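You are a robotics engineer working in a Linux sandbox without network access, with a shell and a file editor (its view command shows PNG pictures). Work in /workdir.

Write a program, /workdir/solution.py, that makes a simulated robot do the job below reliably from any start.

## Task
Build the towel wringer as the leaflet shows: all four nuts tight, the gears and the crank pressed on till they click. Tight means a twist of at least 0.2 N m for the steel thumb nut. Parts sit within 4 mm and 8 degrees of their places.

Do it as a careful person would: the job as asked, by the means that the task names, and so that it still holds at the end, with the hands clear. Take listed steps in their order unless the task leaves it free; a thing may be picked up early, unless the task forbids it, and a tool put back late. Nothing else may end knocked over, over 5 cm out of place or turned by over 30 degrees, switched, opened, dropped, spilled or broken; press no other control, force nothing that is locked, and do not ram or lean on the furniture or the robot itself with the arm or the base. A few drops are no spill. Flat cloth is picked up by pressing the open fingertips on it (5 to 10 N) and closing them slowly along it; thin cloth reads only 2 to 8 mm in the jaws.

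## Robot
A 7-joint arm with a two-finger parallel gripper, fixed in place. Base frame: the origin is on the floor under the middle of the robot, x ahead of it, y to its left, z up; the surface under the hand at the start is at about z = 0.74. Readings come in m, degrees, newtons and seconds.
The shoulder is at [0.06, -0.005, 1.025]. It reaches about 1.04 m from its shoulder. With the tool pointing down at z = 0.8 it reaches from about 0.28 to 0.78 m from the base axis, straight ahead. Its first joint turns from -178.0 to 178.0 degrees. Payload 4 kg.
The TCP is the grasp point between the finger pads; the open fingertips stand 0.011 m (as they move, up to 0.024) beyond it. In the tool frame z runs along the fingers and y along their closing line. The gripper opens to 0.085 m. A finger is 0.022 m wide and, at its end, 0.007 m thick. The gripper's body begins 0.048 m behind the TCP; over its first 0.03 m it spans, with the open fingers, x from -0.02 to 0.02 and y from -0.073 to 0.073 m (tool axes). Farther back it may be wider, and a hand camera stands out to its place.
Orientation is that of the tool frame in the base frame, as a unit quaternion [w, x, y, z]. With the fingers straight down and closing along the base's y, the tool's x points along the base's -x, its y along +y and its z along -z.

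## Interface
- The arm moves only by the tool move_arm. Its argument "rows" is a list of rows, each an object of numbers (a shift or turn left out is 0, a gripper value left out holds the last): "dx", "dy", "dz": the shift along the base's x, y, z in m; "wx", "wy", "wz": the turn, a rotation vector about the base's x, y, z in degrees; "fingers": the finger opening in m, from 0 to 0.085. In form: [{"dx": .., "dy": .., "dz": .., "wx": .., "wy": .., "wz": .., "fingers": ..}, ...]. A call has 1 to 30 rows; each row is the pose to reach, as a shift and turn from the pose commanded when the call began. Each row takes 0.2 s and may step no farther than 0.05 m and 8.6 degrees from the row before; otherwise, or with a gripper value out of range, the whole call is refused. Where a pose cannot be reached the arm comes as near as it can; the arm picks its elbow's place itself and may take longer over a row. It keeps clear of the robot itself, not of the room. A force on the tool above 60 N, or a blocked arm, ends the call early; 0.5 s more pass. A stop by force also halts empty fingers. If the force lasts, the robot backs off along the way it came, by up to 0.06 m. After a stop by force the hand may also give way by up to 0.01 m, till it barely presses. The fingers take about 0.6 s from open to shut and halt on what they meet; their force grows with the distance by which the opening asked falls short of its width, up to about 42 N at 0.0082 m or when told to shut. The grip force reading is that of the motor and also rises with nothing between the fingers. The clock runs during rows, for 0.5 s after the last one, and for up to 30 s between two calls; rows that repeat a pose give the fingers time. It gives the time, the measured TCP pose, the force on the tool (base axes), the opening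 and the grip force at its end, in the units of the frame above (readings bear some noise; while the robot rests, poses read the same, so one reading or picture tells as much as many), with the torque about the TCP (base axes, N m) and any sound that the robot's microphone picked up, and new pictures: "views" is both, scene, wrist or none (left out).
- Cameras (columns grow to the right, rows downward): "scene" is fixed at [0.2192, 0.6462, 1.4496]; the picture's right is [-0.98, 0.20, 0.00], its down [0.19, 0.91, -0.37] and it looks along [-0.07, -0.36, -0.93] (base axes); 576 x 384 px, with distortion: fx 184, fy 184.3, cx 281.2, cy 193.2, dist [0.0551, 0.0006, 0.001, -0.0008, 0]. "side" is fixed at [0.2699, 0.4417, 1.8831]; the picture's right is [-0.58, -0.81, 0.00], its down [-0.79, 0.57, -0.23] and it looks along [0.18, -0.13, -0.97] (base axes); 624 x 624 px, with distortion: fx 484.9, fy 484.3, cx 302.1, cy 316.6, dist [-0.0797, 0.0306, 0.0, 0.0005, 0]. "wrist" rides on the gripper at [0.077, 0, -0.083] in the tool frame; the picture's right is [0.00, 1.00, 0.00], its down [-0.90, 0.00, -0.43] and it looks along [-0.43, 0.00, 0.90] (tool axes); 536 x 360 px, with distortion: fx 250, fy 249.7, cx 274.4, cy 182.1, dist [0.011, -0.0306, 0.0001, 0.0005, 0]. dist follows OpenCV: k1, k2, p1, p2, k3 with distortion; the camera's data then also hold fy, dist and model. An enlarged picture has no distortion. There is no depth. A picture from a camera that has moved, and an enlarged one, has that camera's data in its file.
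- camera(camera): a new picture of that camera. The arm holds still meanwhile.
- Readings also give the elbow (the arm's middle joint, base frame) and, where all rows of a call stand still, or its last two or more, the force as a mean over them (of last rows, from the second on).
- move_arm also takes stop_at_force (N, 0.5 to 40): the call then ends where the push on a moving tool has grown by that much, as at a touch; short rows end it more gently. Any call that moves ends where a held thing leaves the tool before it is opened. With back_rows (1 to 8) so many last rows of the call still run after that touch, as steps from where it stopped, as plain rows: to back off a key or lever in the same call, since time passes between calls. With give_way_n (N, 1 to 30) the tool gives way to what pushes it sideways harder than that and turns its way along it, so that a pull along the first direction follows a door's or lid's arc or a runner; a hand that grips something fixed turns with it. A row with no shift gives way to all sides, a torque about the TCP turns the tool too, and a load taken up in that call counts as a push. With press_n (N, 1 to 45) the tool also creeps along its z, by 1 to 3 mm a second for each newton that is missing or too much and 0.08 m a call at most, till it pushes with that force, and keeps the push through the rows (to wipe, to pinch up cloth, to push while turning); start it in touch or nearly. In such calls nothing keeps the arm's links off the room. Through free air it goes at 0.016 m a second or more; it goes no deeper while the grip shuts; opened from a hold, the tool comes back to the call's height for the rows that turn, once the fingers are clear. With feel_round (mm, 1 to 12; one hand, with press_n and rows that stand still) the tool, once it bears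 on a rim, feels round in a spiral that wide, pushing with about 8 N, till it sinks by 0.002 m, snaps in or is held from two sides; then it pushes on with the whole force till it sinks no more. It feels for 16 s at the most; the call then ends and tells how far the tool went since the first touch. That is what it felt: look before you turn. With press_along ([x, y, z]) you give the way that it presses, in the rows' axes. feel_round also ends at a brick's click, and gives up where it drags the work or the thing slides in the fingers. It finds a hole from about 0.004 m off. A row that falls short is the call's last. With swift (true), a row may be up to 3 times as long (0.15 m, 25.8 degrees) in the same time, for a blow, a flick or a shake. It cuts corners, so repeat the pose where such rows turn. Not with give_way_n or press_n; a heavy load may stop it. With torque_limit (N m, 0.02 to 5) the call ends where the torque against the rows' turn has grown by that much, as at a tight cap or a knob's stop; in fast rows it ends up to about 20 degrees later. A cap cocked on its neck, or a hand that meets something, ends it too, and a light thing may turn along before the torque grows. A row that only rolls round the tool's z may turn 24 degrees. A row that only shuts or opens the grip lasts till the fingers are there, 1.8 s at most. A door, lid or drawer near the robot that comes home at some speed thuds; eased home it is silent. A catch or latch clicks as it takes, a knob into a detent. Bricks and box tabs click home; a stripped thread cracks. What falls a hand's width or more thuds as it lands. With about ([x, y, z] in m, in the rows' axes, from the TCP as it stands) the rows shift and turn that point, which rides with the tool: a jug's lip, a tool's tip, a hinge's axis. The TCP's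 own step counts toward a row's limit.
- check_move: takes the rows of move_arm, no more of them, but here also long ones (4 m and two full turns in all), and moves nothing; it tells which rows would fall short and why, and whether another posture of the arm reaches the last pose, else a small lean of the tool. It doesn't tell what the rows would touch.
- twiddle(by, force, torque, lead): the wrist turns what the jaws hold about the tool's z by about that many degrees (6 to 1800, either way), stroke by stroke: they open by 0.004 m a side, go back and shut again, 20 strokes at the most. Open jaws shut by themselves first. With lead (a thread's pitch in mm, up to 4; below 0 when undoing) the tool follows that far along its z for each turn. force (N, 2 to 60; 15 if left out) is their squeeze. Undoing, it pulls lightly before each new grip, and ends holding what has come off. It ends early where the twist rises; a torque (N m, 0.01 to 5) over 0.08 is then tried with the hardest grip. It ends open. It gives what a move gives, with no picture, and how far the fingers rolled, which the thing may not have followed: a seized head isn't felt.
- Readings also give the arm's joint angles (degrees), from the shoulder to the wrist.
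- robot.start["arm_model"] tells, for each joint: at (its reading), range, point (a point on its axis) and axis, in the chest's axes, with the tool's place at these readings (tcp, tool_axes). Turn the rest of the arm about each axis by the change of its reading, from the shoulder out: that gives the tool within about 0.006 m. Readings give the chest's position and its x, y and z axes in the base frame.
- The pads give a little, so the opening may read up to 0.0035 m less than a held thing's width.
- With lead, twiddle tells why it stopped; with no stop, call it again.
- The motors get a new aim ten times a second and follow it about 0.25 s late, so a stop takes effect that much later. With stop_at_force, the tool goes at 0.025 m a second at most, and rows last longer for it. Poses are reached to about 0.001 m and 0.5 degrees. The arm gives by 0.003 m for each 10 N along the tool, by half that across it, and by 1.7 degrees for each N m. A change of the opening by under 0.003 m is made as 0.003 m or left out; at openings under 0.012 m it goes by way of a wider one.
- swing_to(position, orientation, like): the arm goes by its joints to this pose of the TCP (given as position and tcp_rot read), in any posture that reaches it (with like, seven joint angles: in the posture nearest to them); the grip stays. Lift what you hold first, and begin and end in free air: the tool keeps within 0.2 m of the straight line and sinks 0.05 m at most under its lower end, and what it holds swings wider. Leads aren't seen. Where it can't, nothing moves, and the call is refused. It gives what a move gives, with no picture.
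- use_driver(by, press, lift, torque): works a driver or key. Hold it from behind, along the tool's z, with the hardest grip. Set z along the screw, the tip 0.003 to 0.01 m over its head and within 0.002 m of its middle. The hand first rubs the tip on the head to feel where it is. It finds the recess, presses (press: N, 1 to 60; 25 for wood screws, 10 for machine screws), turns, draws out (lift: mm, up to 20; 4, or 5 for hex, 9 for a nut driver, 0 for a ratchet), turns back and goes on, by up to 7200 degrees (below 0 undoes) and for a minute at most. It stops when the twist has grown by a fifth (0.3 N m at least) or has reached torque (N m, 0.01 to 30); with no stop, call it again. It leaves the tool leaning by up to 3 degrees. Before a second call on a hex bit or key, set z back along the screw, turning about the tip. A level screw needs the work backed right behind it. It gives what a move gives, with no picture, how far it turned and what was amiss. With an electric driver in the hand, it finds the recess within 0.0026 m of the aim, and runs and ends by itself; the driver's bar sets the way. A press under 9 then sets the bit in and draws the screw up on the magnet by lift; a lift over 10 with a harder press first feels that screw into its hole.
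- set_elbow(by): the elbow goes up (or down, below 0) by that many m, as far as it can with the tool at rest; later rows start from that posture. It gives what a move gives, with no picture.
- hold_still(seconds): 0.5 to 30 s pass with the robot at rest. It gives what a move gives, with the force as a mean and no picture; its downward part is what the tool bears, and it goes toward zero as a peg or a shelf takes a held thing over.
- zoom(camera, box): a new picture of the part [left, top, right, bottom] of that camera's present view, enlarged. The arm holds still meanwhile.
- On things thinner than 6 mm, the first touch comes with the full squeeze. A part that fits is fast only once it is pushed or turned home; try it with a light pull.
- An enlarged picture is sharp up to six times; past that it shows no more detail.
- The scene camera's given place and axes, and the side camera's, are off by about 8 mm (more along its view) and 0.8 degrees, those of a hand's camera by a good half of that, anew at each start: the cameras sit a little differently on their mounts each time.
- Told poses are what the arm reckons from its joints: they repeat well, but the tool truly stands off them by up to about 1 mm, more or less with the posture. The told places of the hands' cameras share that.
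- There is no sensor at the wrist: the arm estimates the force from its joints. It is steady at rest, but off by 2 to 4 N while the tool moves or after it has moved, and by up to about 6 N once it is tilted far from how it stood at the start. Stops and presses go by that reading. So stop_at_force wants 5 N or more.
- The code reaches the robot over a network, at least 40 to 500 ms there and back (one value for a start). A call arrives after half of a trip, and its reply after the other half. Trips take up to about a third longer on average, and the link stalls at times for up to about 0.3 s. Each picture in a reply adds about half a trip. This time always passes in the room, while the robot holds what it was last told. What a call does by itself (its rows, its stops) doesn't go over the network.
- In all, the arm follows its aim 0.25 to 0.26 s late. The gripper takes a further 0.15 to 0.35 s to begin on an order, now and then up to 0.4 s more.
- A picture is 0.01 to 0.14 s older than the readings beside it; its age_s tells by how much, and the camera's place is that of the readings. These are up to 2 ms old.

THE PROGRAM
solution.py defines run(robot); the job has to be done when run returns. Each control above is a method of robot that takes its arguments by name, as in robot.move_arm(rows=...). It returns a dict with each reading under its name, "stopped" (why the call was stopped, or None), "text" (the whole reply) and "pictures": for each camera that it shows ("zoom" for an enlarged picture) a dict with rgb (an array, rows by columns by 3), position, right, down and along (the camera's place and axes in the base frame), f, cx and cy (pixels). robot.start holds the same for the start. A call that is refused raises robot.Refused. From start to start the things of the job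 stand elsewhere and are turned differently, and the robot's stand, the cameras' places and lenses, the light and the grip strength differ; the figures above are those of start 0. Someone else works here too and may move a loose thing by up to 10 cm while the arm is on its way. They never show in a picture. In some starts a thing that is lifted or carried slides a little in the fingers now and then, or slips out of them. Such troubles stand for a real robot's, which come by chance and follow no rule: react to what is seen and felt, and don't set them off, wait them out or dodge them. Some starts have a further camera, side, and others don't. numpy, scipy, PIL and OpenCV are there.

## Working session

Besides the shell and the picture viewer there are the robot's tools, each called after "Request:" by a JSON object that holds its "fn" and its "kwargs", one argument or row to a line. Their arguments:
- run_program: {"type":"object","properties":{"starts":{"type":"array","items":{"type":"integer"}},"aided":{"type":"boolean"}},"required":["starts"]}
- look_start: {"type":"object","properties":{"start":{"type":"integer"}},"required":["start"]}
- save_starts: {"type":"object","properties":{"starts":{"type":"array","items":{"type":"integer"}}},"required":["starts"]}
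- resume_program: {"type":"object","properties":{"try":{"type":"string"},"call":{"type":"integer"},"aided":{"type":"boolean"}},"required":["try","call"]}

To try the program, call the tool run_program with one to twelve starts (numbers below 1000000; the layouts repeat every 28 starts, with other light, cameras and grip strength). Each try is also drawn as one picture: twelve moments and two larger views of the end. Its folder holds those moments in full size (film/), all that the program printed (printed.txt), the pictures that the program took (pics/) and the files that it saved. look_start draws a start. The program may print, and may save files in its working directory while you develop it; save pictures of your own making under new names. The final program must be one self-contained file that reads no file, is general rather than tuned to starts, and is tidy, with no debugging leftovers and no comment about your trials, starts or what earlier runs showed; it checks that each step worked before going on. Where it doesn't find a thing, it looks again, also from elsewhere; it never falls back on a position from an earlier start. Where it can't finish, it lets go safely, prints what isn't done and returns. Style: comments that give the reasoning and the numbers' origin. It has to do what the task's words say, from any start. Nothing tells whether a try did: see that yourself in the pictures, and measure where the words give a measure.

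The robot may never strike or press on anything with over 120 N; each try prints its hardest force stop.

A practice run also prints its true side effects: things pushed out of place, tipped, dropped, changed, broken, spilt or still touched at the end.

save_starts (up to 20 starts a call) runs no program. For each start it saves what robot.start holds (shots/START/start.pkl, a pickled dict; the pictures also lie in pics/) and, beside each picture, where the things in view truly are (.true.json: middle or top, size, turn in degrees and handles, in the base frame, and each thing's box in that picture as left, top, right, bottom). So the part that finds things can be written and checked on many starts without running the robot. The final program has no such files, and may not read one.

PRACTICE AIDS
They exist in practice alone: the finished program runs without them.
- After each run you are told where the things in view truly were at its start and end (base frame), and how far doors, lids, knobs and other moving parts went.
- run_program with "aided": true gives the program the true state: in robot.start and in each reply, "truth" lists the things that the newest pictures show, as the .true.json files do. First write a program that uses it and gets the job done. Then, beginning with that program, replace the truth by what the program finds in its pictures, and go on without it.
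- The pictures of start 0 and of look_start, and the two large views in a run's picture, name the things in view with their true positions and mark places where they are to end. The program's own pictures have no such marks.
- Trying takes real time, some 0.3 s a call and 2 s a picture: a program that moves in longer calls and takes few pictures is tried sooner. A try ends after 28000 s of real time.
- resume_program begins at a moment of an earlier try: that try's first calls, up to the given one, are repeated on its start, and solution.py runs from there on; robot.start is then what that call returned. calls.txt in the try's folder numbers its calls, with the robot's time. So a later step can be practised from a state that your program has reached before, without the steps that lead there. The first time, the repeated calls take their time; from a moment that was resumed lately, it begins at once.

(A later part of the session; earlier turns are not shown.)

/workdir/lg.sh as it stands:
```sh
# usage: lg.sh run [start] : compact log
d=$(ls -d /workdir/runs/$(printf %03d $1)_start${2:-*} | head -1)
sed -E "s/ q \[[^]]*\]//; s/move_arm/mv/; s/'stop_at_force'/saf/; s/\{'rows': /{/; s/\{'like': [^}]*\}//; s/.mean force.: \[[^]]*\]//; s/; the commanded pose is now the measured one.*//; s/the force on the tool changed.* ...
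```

```bash
cd /workdir; W=150 sh lg.sh 24 | grep -e '^[^ ]' -e twiddle -e heard -e 'torque grew' -e File | grep -v -e '^feel' -e '^close_up' -e '^gripped'
```

```text
take thumb nut 0.2 [ 553.71 -138.94 747.6 ] [ 0. 0. 28.21] [ 0. 0. -1.] 14 0
hold [-0.2 0.2 0. ] [-0. 0. 0.] 0.51 [-0.3 0.3 0.3] [ 0.1 -5.4 0. ] 0.67 SLID
hold [ 0.1 -0.1 -0. ] [-0.1 0.2 -0. ] 0.63 [ 1.1 -0.1 -1.3] [-0.6 1.1 0. ] 0.66 
frame [-0.97 -0.33] [0.11] 0.38 151
hold [ 0.1 -0.2 -0. ] [-0.1 0.2 -0. ] 0.59 [ 1.4 -0.4 -1.7] [-0.4 1.6 -0. ] 0.63 
frame [0.11 0.51] [0.07] 0.48 94
slid to 13.4 of 4.5
FELT to 4.8
slid to 4.8 of 4.5
nut at [-0.19 0.2 7.12] 0.5386297310977639
 #550 mv {14, 'torque_limit': 0.45} t 1459.5 [534.1 190.9 956.6] F [-1.3, -2.0, -0.2] w 23.9 31.9 stopped in row 5: the torque grew by the amount aske
 #553 twiddle {'by': 360, 'torque': 0.3, 'lead': 1.0} t 1474.8 [534.3 190.5 955.7] F [-1.4, 0.4, 0.3] w 38.4 0.1 the twist at the wrist rose to the to
nut at [-0.15 0.01 0.86] 0.5239456898740701
== checkpoint s13 call 560 real 262
take thumb nut 0.4 [ 458.09 -186.84 747.6 ] [ 0. 0. 28.21] [ 0. 0. -1.] 14 0
hold [-0.3 0.2 0. ] [-0. 0. 0.] 0.51 [-0.4 0.3 0.5] [-0.4 -5.9 0. ] 0.67 SLID
hold [-0.2 -0.1 0. ] [-0. 0. -0.] 0.61 [-0.2 0. -0.1] [-0.9 -0.7 0. ] 0.62 
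frame [0.18 0.16] [-0.07] 0.53 80
hold [0.4 0.1 0. ] [-0. 0. -0.] 0.61 [ 0.7 0.1 -0.5] [-0.5 -0. -0. ] 0.62 
frame [0.32 0.3 ] [-0.05] 0.53 80
slid to 13.4 of 4.5
FELT to 5.1
slid to 5.0 of 4.5
nut at [-0.5 0.47 7.14] 0.5258221060576642
 #615 mv {14, 'torque_limit': 0.45} t 1655.8 [470. -6.5 955.4] F [-1.2, -1.4, -0.4] w 23.9 31.8 stopped in row 5: the torque grew by the amount asked
 #618 twiddle {'by': 360, 'torque': 0.3, 'lead': 1.0} t 1672.2 [469.9 -7.2 955.8] F [0.0, -0.9, 0.7] w 39.2 0.1 the twist at the wrist rose to the tor
nut at [-0.49 0.69 1.16] 0.5667474907374772
== checkpoint s14 call 625 real 549
stopover [ 477.22 -402.9 740.3 ]
take thumb nut 1.0 [314.31 -44.91 747.6 ] [ 0. -5.41 27.5 ] [ 0. 0.26 -0.97] 14 0
hold [-0.2 -0.1 0. ] [ 0.1 0. -0. ] 0.44 [-5. 0.4 8.3] [-0.1 -8. -0. ] 0.55 SLID
candidate thumb nut 0.47 [ 486.21 -396.48 747.6 ]
take thumb nut 0.1 [ 486.55 -397.37 747.6 ] [ 0. 0. 28.21] [ 0. 0. -1.] 14 0
hold [-0. -0.2 0. ] [-0. 0.1 0. ] 0.53 [-0.9 -0.1 1.4] [-1.1 -5.9 0. ] 0.74 SLID
hold [-0.3 -0. -0. ] [-0. 0.1 -0. ] 0.67 [ 0.2 -0. -0.7] [-0.4 0.4 -0. ] 0.68 
frame [-0.79 -0.17] [-0.] 0.52 42
hold [-0.2 0.4 -0. ] [-0. 0.1 -0. ] 0.62 [ 0.7 0.3 -1.4] [-0.1 0.5 -0. ] 0.65 
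frame [0.22 0.18] [-0.] 0.53 42
slid to 12.5 of 4.5
FELT to 4.8
slid to 4.8 of 4.5
nut at [-0.26 0.13 7.19] 0.5038184328840838
 #703 mv {14, 'torque_limit': 0.45} t 1897.3 [525.9 -8.6 955.8] F [-1.3, -0.7, 1.6] w 23.9 31.5 stopped in row 5: the torque grew by the amount asked
 #706 twiddle {'by': 360, 'torque': 0.3, 'lead': 1.0} t 1913.2 [525.8 -9.2 956.3] F [-1.3, -0.4, -1.0] w 39.2 0.1 the twist at the wrist rose to the t
nut at [-0.06 -0.02 1.06] 0.5403505422599498
== checkpoint s15 call 713 real 877
take gear 4.2 [ 540.42 -200.66 745.3 ] [ 0. -12.01 25.81] [ 0. 0.5 -0.87] 14 0
hold [ 0.2 -0.4 -0. ] [-0. -0. -0.] 0.49 [ 0.1 -0.4 -0.4] [-0.8 -5.2 -0.1] 0.51 
hold [ 0.1 -0.3 -0. ] [-0. -0.1 -0. ] 0.45 [-5.1 -0.1 7.3] [ 0.2 -11.8 0. ] 0.42 
frame [-0.59 0.25] [-0.02] 0.62 161
hold [-0. 0.1 -0. ] [-0. 0. -0.] 0.44 [ 0.7 0. -1.2] [-0.2 -0.5 -0. ] 0.46 
frame [ 0.32 -0.11] [-0.06] 0.64 154
slid to 11.8 of -1.5
FELT to -1.7
slid to -1.7 of -1.5
== checkpoint s16 call 741 real 981
take gear 7.6 [ 287.92 -172.44 745.3 ] [ 0. -12.01 25.81] [ 0. 0.5 -0.87] 14 0
hold [-0.4 -0.1 0. ] [-0.1 0.5 0.1] 0.48 [-3. -0.1 3.9] [ 0.7 1.4 -0.1] 0.59 SLID
TROUBLE there is no free way
take gear 4.2 [ 480.6 -400.4 745.3] [ 0. -12.01 25.81] [ 0. 0.5 -0.87] 14 0
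hold [ 0.2 -0.2 -0. ] [-0. -0. -0.] 0.49 [ 0.2 -0.2 -0.3] [-0.5 -3. -0.1] 0.50 
TROUBLE there is no free way
take gear 4.2 [ 477.56 -402.68 745.3 ] [ 0. -12.01 25.81] [ 0. 0.5 -0.87] 14 0
hold [-0.2 0. -0. ] [-0. -0. -0.] 0.49 [-0.4 0. -0.1] [-0.4 -3.9 -0.1] 0.50 
TROUBLE there is no free way
take gear 4.2 [ 477.23 -402.39 745.3 ] [ 0. -12.01 25.81] [ 0. 0.5 -0.87] 14 0
hold [ 0.3 0.1 -0. ] [-0. -0. -0.] 0.48 [0.1 0. 0.2] [-0.3 -3.4 -0. ] 0.50 
TROUBLE there is no free way
take gear 4.2 [ 477.95 -402.97 745.3 ] [ 0. -12.01 25.81] [ 0. 0.5 -0.87] 14 0
hold [ 0.1 -0.1 -0. ] [-0. -0. -0.] 0.49 [-0.2 -0.2 0.1] [-0.2 -4.5 -0. ] 0.50 
TROUBLE there is no free way
take gear 4.2 [ 477.35 -403.02 745.3 ] [ 0. -12.01 25.81] [ 0. 0.5 -0.87] 14 0
hold [ 0.1 -0.1 -0. ] [-0. -0. -0.] 0.49 [ 0. -0.1 -0. ] [-0.4 -2.6 -0. ] 0.50 
TROUBLE there is no free way
Traceback (most recent call last):
 File "solution.py", line 1907, in job
 File "solution.py", line 1842, in persist
 File "solution.py", line 1821, in build_in
 File "solution.py", line 1729, in insert
 File "solution.py", line 1684, in line_up
 File "solution.py", line 1238, in travel
<run_path>.Trouble: there is no free way
```

```bash
cd /workdir && wc -l src/*.py && cat src/a_geom.py src/b_view.py
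```

```text
  184 src/a_geom.py
  258 src/b_view.py
  229 src/c_parts.py
  166 src/d_arm.py
   93 src/e_scene.py
  246 src/f_grasp.py
  224 src/g_look.py
  145 src/h_work.py
  315 src/i_build.py
 1860 total
import copy
import itertools
from collections import namedtuple
from functools import cached_property, lru_cache
from operator import itemgetter

import cv2
import numpy as np
from scipy import ndimage
from scipy.spatial.transform import Rotation

# ---------------------------------------------------------------------------------------------
# Geometry. Lengths are in mm, angles in degrees, poses are 4 x 4 matrices.
# ---------------------------------------------------------------------------------------------

X, Y, Z = np.eye(3)
inv = np.linalg.inv
norm = np.linalg.norm
first = itemgetter(0)


def unit(v):
    return v / np.maximum(norm(v, axis=-1, keepdims=True), 1e-12)


def shift(x=0.0, y=0.0, z=0.0):
    pose = np.eye(4)
    pose[:3, 3] = x, y, z
    return pose


def turn(rotvec, about=(0, 0, 0)):
    pose = np.eye(4)
    pose[:3, :3] = cv2.Rodrigues(np.radians(np.asarray(rotvec, float)))[0]
    pose[:3, 3] = about - pose[:3, :3] @ about
    return pose


def rotvec_of(pose):
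    return Rotation.from_matrix(pose[:3, :3]).as_rotvec(degrees=True)


def apply(pose, points):
    return np.asarray(points, float) @ pose[:3, :3].T + pose[:3, 3]


def from_axes(x, y, z, origin):
    u, _, vt = np.linalg.svd(np.column_stack([x, y, z]))
    pose = shift(*origin)
    pose[:3, :3] = u @ vt
    return pose


def heading(v):
    return np.degrees(np.arctan2(v[1], v[0]))


def levelled(pose):
    """The pose that stands level at z = 0 under this one."""
    return shift(*pose[:2, 3]) @ turn(heading(pose[:, 0]) * Z)


def wrap(angle, period=360):
    return (angle + period / 2) % period - period / 2


def angle_between(a, b):
    return np.degrees(np.arccos(np.clip(unit(a) @ unit(b), -1, 1)))


def across(v):
    """Two unit vectors at right angles to v (or to each row of v) and to each other."""
    a = unit(np.cross(v, np.eye(3)[np.argmin(np.abs(v), axis=-1)]))
    return a, np.cross(unit(v), a)


class Box:
    """A cuboid between the given x, y and z limits."""

    def __init__(self, xs, ys, zs):
        self.low, self.high = np.sort(np.array([xs, ys, zs], float)).T
        self.planes = np.column_stack([np.r_[np.eye(3), -np.eye(3)], np.r_[self.high, -self.low]])
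        self.corners = np.array(list(itertools.product(*zip(self.low, self.high))))

    def edges(self, step):
        for a, b in itertools.combinations(self.corners, 2):
            if np.count_nonzero(a != b) == 1:
                yield line(a, b, step)

    def limbs(self, eye, step):
        return []


class Rod:
    """A cylinder or cut cone from point a to point b."""

    def __init__(self, a, b, radius, end_radius=None):
        self.a, self.b = np.array(a, float), np.array(b, float)
        self.ra, self.rb = radius, radius if end_radius is None else end_radius
        self.axis = unit(self.b - self.a)
        self.slope = (self.ra - self.rb) / norm(self.b - self.a)
        # For hiding and touching it counts as the inscribed twelve-sided prism.
        out = ring((0, 0, 0), self.axis, 1, np.inf)[0]
        sides = unit(out + self.slope * self.axis)
        reach = np.sum(sides * (self.a + out * self.ra * np.cos(np.pi / 12)), axis=1)
        self.planes = np.r_[np.column_stack([sides, reach]),
                            [np.r_[self.axis, self.axis @ self.b]],
                            [np.r_[-self.axis, -self.axis @ self.a]]]
        self.corners = np.r_[self.a + out * self.ra, self.b + out * self.rb]

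    def edges(self, step):
        return [ring(self.a, self.axis, self.ra, step), ring(self.b, self.axis, self.rb, step)]

    def limbs(self, eye, step):
        """The two lines along which the sight from eye grazes the mantle."""
        along = (eye - self.a) @ self.axis
        side = eye - self.a - along * self.axis
        cos = (self.ra - self.slope * along) / max(norm(side), 1e-6)
        if abs(cos) > 0.95:
            return []
        outs = [cos * unit(side) + sign * np.sqrt(1 - cos ** 2) * np.cross(self.axis, unit(side))
                for sign in (1, -1)]
        return [line(self.a + out * self.ra, self.b + out * self.rb, step) for out in outs]


def line(a, b, step):
    """Points about step apart on a straight edge, and its direction at each."""
    count = max(1, round(norm(b - a) / step))
    return a + np.outer((np.arange(count) + 0.5) / count, b - a), np.tile(unit(b - a), (count, 1))


def ring(centre, axis, radius, step):
    """Points about step apart on a circle (twelve at least), and its direction at each."""
    u, v = across(np.asarray(axis, float))
    angles = np.linspace(0, 2 * np.pi, max(12, round(2 * np.pi * radius / step)), endpoint=False)
    out = np.outer(np.cos(angles), u) + np.outer(np.sin(angles), v)
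    return centre + radius * out, np.cross(axis, out)


class Shape:
    """A rigid thing: a union of convex solids, and the rims (centre, axis, radius) of its holes."""

    def __init__(self, solids, rims=(), step=2.0):
        self.solids, self.step = solids, step
        self.corners = np.vstack([s.corners for s in solids])
        self.centre = (self.corners.min(0) + self.corners.max(0)) / 2
        self.half = self.corners.max(0) - self.centre
        self.radius = norm(self.corners - self.centre, axis=1).max()
        self.planes = np.vstack([s.planes for s in solids])
        self.first_plane = np.cumsum([0] + [len(s.planes) for s in solids[:-1]])
        points, tangents = map(np.vstack, zip(*[e for s in solids for e in s.edges(step)]))
        # Where half of a small circle round an edge is solid, it is only a seam in a flat face;
        # where all of it is, the edge is buried.
        u, v = across(tangents)
        solid = sum(self.distance(points + 0.2 * (np.cos(a) * u + np.sin(a) * v)) < 0
                    for a in (np.arange(8) + 0.5) * np.pi / 4)
        real = (solid != 4) & (solid != 8)
        pieces = [(points[real], tangents[real])] + [ring(*rim, step / 2) for rim in rims]
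        self.points, self.tangents = map(np.vstack, zip(*pieces))
        self.feelers = np.vstack([self.corners, points[real][::max(1, int(4 / step))]])

    def distance(self, points):
        """A lower bound on each point's distance from the shape; below 0 inside."""
        heights = points @ self.planes[:, :3].T - self.planes[:, 3]
        return np.maximum.reduceat(heights, self.first_plane, axis=1).min(axis=1)

    def hides(self, eye, points, grow=-0.1):
        """Which of the sight lines from eye to the points pass through the (grown) shape."""
        sights = unit(points - eye)
        if norm(np.cross(sights, self.centre - eye), axis=1).min() > self.radius + 2 * grow:
            return np.zeros(len(points), bool)
        room = self.planes[:, 3] + grow - self.planes[:, :3] @ eye
        rate = (points - eye) @ self.planes[:, :3].T
        cut = room / np.where(np.abs(rate) < 1e-9, 1e-9, rate)
        enter = np.maximum.reduceat(np.where(rate <= -1e-9, cut, 0), self.first_plane, axis=1)
        leave = np.minimum.reduceat(np.where(rate > -1e-9, cut, 1), self.first_plane, axis=1)
        return (np.maximum(enter, 0) < np.minimum(leave, 1)).any(axis=1)

    def outline(self, eye):
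        """The edge points and their directions that show from eye, all in the shape's axes."""
        limbs = [limb for s in self.solids for limb in s.limbs(eye, self.step)]
        points, tangents = map(np.vstack, zip((self.points, self.tangents), *limbs))
        shown = ~self.hides(eye, points)
        return points[shown], tangents[shown]


# ---------------------------------------------------------------------------------------------
# Pictures, and fitting shapes to their edges.
# ---------------------------------------------------------------------------------------------

# Each material's log(red / green) and log(blue / green), less those of the grey table, and the
# spread about that. Taken against the table, they hold in light of any colour.
HUES = {"green": (-0.35, -0.13, 0.09), "blue": (-0.14, 0.30, 0.09), "wood": (0.17, -0.32, 0.09),
        "brass": (0.32, -0.80, 0.25), "red": (0.75, -0.05, 0.17), "brown": (0.45, -0.30, 0.13),
        "grey": (-0.01, 0.04, 0.13)}


class View:
    """A picture without distortion, and its camera.

    mount corrects the told place of the camera, in its own axes; white is the table's colour.
    """

    def __init__(self, picture, mount, white):
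        self.rgb, self.white = np.ascontiguousarray(picture["rgb"], np.uint8), white
        self.size = np.array(self.rgb.shape[1::-1])
        self.told = from_axes(picture["right"], picture["down"], picture["along"],
                              1000 * np.asarray(picture["position"]))
        self.pose = self.told @ mount
        self.focal = np.array([picture["f"], picture.get("fy", picture["f"])])
        # The told centre counts from the corner of the first pixel, arrays from its middle.
        self.middle = np.array([picture["cx"], picture["cy"]]) - 0.5
        if np.any(picture.get("dist", 0)):
            lens = np.vstack([np.column_stack([np.diag(self.focal), self.middle]), Z])
            maps = cv2.initUndistortRectifyMap(lens, np.array(picture["dist"], float), None, lens,
                                               self.rgb.shape[1::-1], cv2.CV_32FC1)
            self.rgb = cv2.remap(self.rgb, *maps, cv2.INTER_CUBIC, borderMode=cv2.BORDER_REPLICATE)
        self.hand = []          # (shape, pose) of the fingers and of what they hold
        self.blockers = []      # (shape, pose) of whatever else may hide things
        self.paints = {}

    @property
    def eye(self):
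        return self.pose[:3, 3]

    @cached_property
    def halved(self):
        """This view at half the size, in which large things are found sooner."""
        (f, fy), (cx, cy) = self.focal / 2, (self.middle + 0.5) / 2
        picture = dict(zip(("right", "down", "along"), self.pose[:3].T), f=f, fy=fy, cx=cx, cy=cy,
                       rgb=cv2.resize(self.rgb, None, fx=0.5, fy=0.5, interpolation=cv2.INTER_AREA),
                       position=self.eye / 1000)
        return View(picture, np.eye(4), self.white)

    @cached_property
    def tones(self):
        """Brightness and two colour differences; the root evens out edges in light and shade."""
        mix = np.float32([[1 / 3, 1 / 3, 1 / 3], [0.8, -0.8, 0], [0.4, 0.4, -0.8]])
        return 22 * np.sqrt(cv2.GaussianBlur(self.rgb.astype(np.float32), (0, 0), 0.8) + 10) @ mix.T

    @cached_property
    def grain(self):
        """The edge strength that the camera's noise alone gives."""
        rows = self.tones[::12]
        return 0.75 * np.median(norm(rows[:, 2:] - rows[:, :-2], axis=2))

    @cached_property
    def edge_maps(self):
        """For normals at 0, 22.5, ... degrees: how clear (0-1) an edge lies within a pixel."""
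        down, right = np.gradient(self.tones, axis=(0, 1))
        slopes = [norm(np.float32(np.cos(a)) * right + np.float32(np.sin(a)) * down, axis=2)
                  for a in np.arange(8) * np.pi / 8]
        maps = []
        for k, slope in enumerate(slopes):
            crest = (slope / (cv2.dilate(slope, np.ones((3, 3))) + 1e-6)) ** 3
            strength = np.maximum(slope - 1.5 * slopes[k - 4] - self.grain, 0)
            maps.append(cv2.dilate(crest * strength / (strength + 1.5), np.ones((3, 3))))
        return np.stack(maps)

    def paint(self, name):
        """How much (0-1) each pixel looks like a material."""
        if name not in self.paints:
            rgb = np.log(cv2.GaussianBlur(self.rgb / self.white, (0, 0), 0.7) + 0.02)
            *hue, spread = HUES.get(name, HUES["grey"])
            seen = rgb[..., ::2] - rgb[..., 1:2]
            depth = np.clip(seen @ hue / np.dot(hue, hue), 0.7, 1.6)    # paler in glare
            like = np.exp(-0.5 * (norm(seen - depth[..., None] * hue, axis=2) / spread) ** 3)
            if name == "print":
                like = np.clip(cv2.blur(self.edge_maps.max(0), (31, 31)) * 3 - 0.3, 0, 1)
            elif name not in HUES:
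                # Colourless things differ from the table round them in brightness alone.
                span = self.focal[0] * (0.05 if name == "hole" else 0.6)
                small = cv2.resize(self.rgb, None, fx=min(1, 25 / span), fy=min(1, 25 / span),
                                   interpolation=cv2.INTER_AREA)
                around = cv2.resize(cv2.medianBlur(small, int(min(span, 25)) | 1), tuple(self.size))
                bright = np.mean(rgb - np.log(around / self.white + 0.02), axis=2)
                like = {"white": like * np.clip(bright / 0.15, 0, 1),
                        "black": np.sqrt(like) * np.clip(-bright / 0.25 - 1, 0, 1),
                        "hole": np.clip(-bright / 0.25 - 0.2, 0, 1)}[name]
            self.paints[name] = like.astype(np.float32)
        return self.paints[name]

    def project(self, points):
        local = (np.asarray(points, float) - self.eye) @ self.pose[:3, :3]
        return self.middle + self.focal * local[..., :2] / np.maximum(local[..., 2:], 1.0)

    def on_level(self, pixels, height):
        xy = (np.reshape(pixels, (-1, 2)) - self.middle) / self.focal
        rays = np.column_stack([xy, np.ones(len(xy))]) @ self.pose[:3, :3].T
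        return self.eye + rays * ((height - self.eye[2]) / np.minimum(rays[:, 2:], -1e-3))

    def scale(self, point):
        """Pixels per mm at a point."""
        return self.focal[0] / max((point - self.eye) @ self.pose[:3, 2], 50)

    def covers(self, pixels, margin=0):
        return np.all((pixels >= margin) & (pixels <= self.size - 1 - margin), axis=-1)

    def sees(self, points, margin=4):
        """Which points are in the picture and not behind a blocker."""
        seen = self.covers(self.project(points), margin)
        for shape, pose in self.hand + self.blockers:
            if seen.any():
                back = inv(pose)
                seen[seen] = ~shape.hides(apply(back, self.eye), apply(back, points[seen]), 1.0)
        return seen

    def silhouette(self, bodies):
        """A mask of the pixels that show any of the (shape, pose) bodies."""
        mask = np.zeros(self.rgb.shape[:2], np.uint8)
        for shape, pose in bodies:
            for solid in shape.solids:
                corners = self.project(apply(pose, solid.corners)).clip(-2e4, 2e4)
                cv2.fillConvexPoly(mask, cv2.convexHull(corners.round().astype(np.int32)), 1)
        return cv2.dilate(mask, np.ones((3, 3))) > 0

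    def trace(self, shape, pose):
        """The shape's edge points that show here: in the room, as pixels, and their normals."""
        points, tangents = shape.outline(apply(inv(pose), self.eye))
        points, tangents = apply(pose, points), tangents @ pose[:3, :3].T
        end_on = np.abs(np.sum(tangents * unit(points - self.eye), axis=1)) > 0.97
        points, tangents = points[~end_on], tangents[~end_on]
        pixels = self.project(points)
        return points, pixels, unit(self.project(points + tangents) - pixels)[:, ::-1] * (1, -1)

    def find_edges(self, pixels, normals, reach):
        """The offsets of the three best edges along each normal, and how clear each is (0-1)."""
        steps = np.arange(-reach - 2, reach + 3)[None, :, None]
        profile = 0
        for side in (-1.5, 0, 1.5):
            at = (pixels + side * normals[:, ::-1] * (1, -1))[:, None] + steps * normals[:, None]
            profile = profile + cv2.remap(self.tones, at.astype(np.float32), None,
                                          cv2.INTER_LINEAR, borderMode=cv2.BORDER_REPLICATE)
        strength = norm(profile[:, 2:] - profile[:, :-2], axis=2) / 6
        left, mid, right = strength[:, :-2], strength[:, 1:-1], strength[:, 2:]
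        peaks = np.where((mid >= left) & (mid > right), np.maximum(mid - self.grain, 0), 0)
        offsets = np.arange(-reach, reach + 1) + np.clip(
            0.5 * (right - left) / np.maximum(2 * mid - left - right, 1e-6), -0.5, 0.5)
        best = np.argsort(-peaks, axis=1)[:, :3]
        peaks = np.take_along_axis(peaks, best, 1)
        clear = peaks / (peaks + 1.5) * np.sqrt(peaks / np.maximum(peaks[:, :1], 1e-6))
        return np.take_along_axis(offsets, best, 1), clear


class Match:
    """The edges that a view shows within reach (mm) of a shape's outline."""

    def __init__(self, view, shape, pose, reach):
        points, pixels, normals = view.trace(shape, pose)
        seen = view.sees(points)
        self.view, self.points, self.shown = view, points[seen], seen.mean()
        if seen.any():
            self.slopes = np.column_stack([
                np.sum((view.project(self.points + 0.1 * axis) - pixels[seen]) * normals[seen], 1)
                for axis in (X, Y, Z)]) * 10
            self.reach = max(2.5, reach * view.scale(self.points.mean(0)))
            self.offsets, self.clear = view.find_edges(pixels[seen], normals[seen],
                                                       int(np.ceil(self.reach)))

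    def rates(self, basis):
        """How many pixels each point moves for a mm along, or a degree about, the basis' axes."""
        slopes = self.slopes @ basis[:3, :3]
        return np.hstack([slopes, np.radians(np.cross(apply(inv(basis), self.points), slopes))])

    def pull(self, moved, width):
        """Where the edges draw points that have moved so far, and with what weight.

        Edges beyond about width * reach count as other things'. Neighbouring points share their
        errors, so a whole outline is weighed like 40 points.
        """
        spread = width * self.reach
        near = self.clear * np.exp(-0.5 * ((self.offsets - moved[:, None]) / spread) ** 2) + 1e-9
        total = near.sum(1)
        weight = total / (total + 0.5) / spread ** 2 * 40 / (len(total) + 40)
        return (near * self.offsets).sum(1) / total, weight

    def support(self):
        """For each point, how clear (0-1) an edge lies on it."""
        return np.max(self.clear * np.exp(-0.5 * (self.offsets / (0.35 * self.reach)) ** 2), axis=1)


def matches_of(views, shape, pose, reach):
    found = [Match(view, shape, pose, reach) for view in views]
    return [match for match in found if len(match.points)]


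def settle(matches, rates, doubt, so_far):
    """The step of some unknowns that lays the outlines on the edges; doubt is their prior."""
    step = np.zeros(len(doubt))
    for width in (0.7, 0.5, 0.4, 0.3, 0.3, 0.25):
        normal, right = np.diag(1 / np.square(doubt)), -so_far / np.square(doubt)
        for match, rate in zip(matches, rates):
            goal, weight = match.pull(rate @ step, width)
            normal += rate.T @ (rate * weight[:, None])
            right += rate.T @ (goal * weight)
        step = np.linalg.solve(normal, right)
    return step


def motion(step):
    return shift(*step[:3]) @ turn(step[3:])


def fit(views, shape, pose, doubt, reaches, basis=None):
    """Refine a pose on the views' edges; also gives the share of its outline that they bear out.

    doubt tells by how much it may be off, along and about the axes of basis (by default the
    room's axes at its middle); reaches tells how far edges are sought in each round.
    """
    basis = shift(*apply(pose, shape.centre)) if basis is None else basis
    local, moved = inv(basis) @ pose, np.zeros(6)
    for reach in reaches:
        matches = matches_of(views, shape, pose, reach)
        here = basis @ shift(*moved[:3])
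        moved = moved + settle(matches, [m.rates(here) for m in matches], doubt, moved)
        pose = basis @ motion(moved) @ local
    support = [m.support() for m in matches_of(views, shape, pose, 1.2)]
    return pose, sum(s.sum() for s in support) / (sum(len(s) for s in support) + 10)


def calibrate(views, shape, pose, pads, pad_views):
    """The camera's mount, and the pose of a thing that stands level, from views all round it.

    Those fix the mount's turn well and its shift less well. The shift counts against the fingers,
    so (view, tool pose) pairs that show their pads are given the greater weight.
    """
    # The mount is said to be off by about 5 mm (more along the view) and 0.5 degrees.
    doubt = np.array([6, 6, 12, 0.6, 0.6, 0.6, 20, 20, 0.3, 0.01, 0.01, 5])
    start, moved = pose, np.zeros(12)
    for reach in (16, 12, 8, 6, 4, 3, 2, 1.5, 1, 1, 1):
        matches = matches_of(views, shape, pose, reach)
        rates = [np.hstack([-m.rates(m.view.pose), m.rates(start @ shift(*moved[6:9]))])
                 for m in matches]
        for view, tool in pad_views if reach <= 4 else ():
            for match in 4 * matches_of([view], pads, tool, reach / 2):
                matches.append(match)
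                rates.append(np.pad(-match.rates(view.pose), ((0, 0), (0, 6))))
        moved = moved + settle(matches, rates, doubt, moved)
        mount, pose = motion(moved[:6]), start @ motion(moved[6:])
        for view in views + [view for view, _ in pad_views]:
            view.pose = view.told @ mount
    return mount, pose
```

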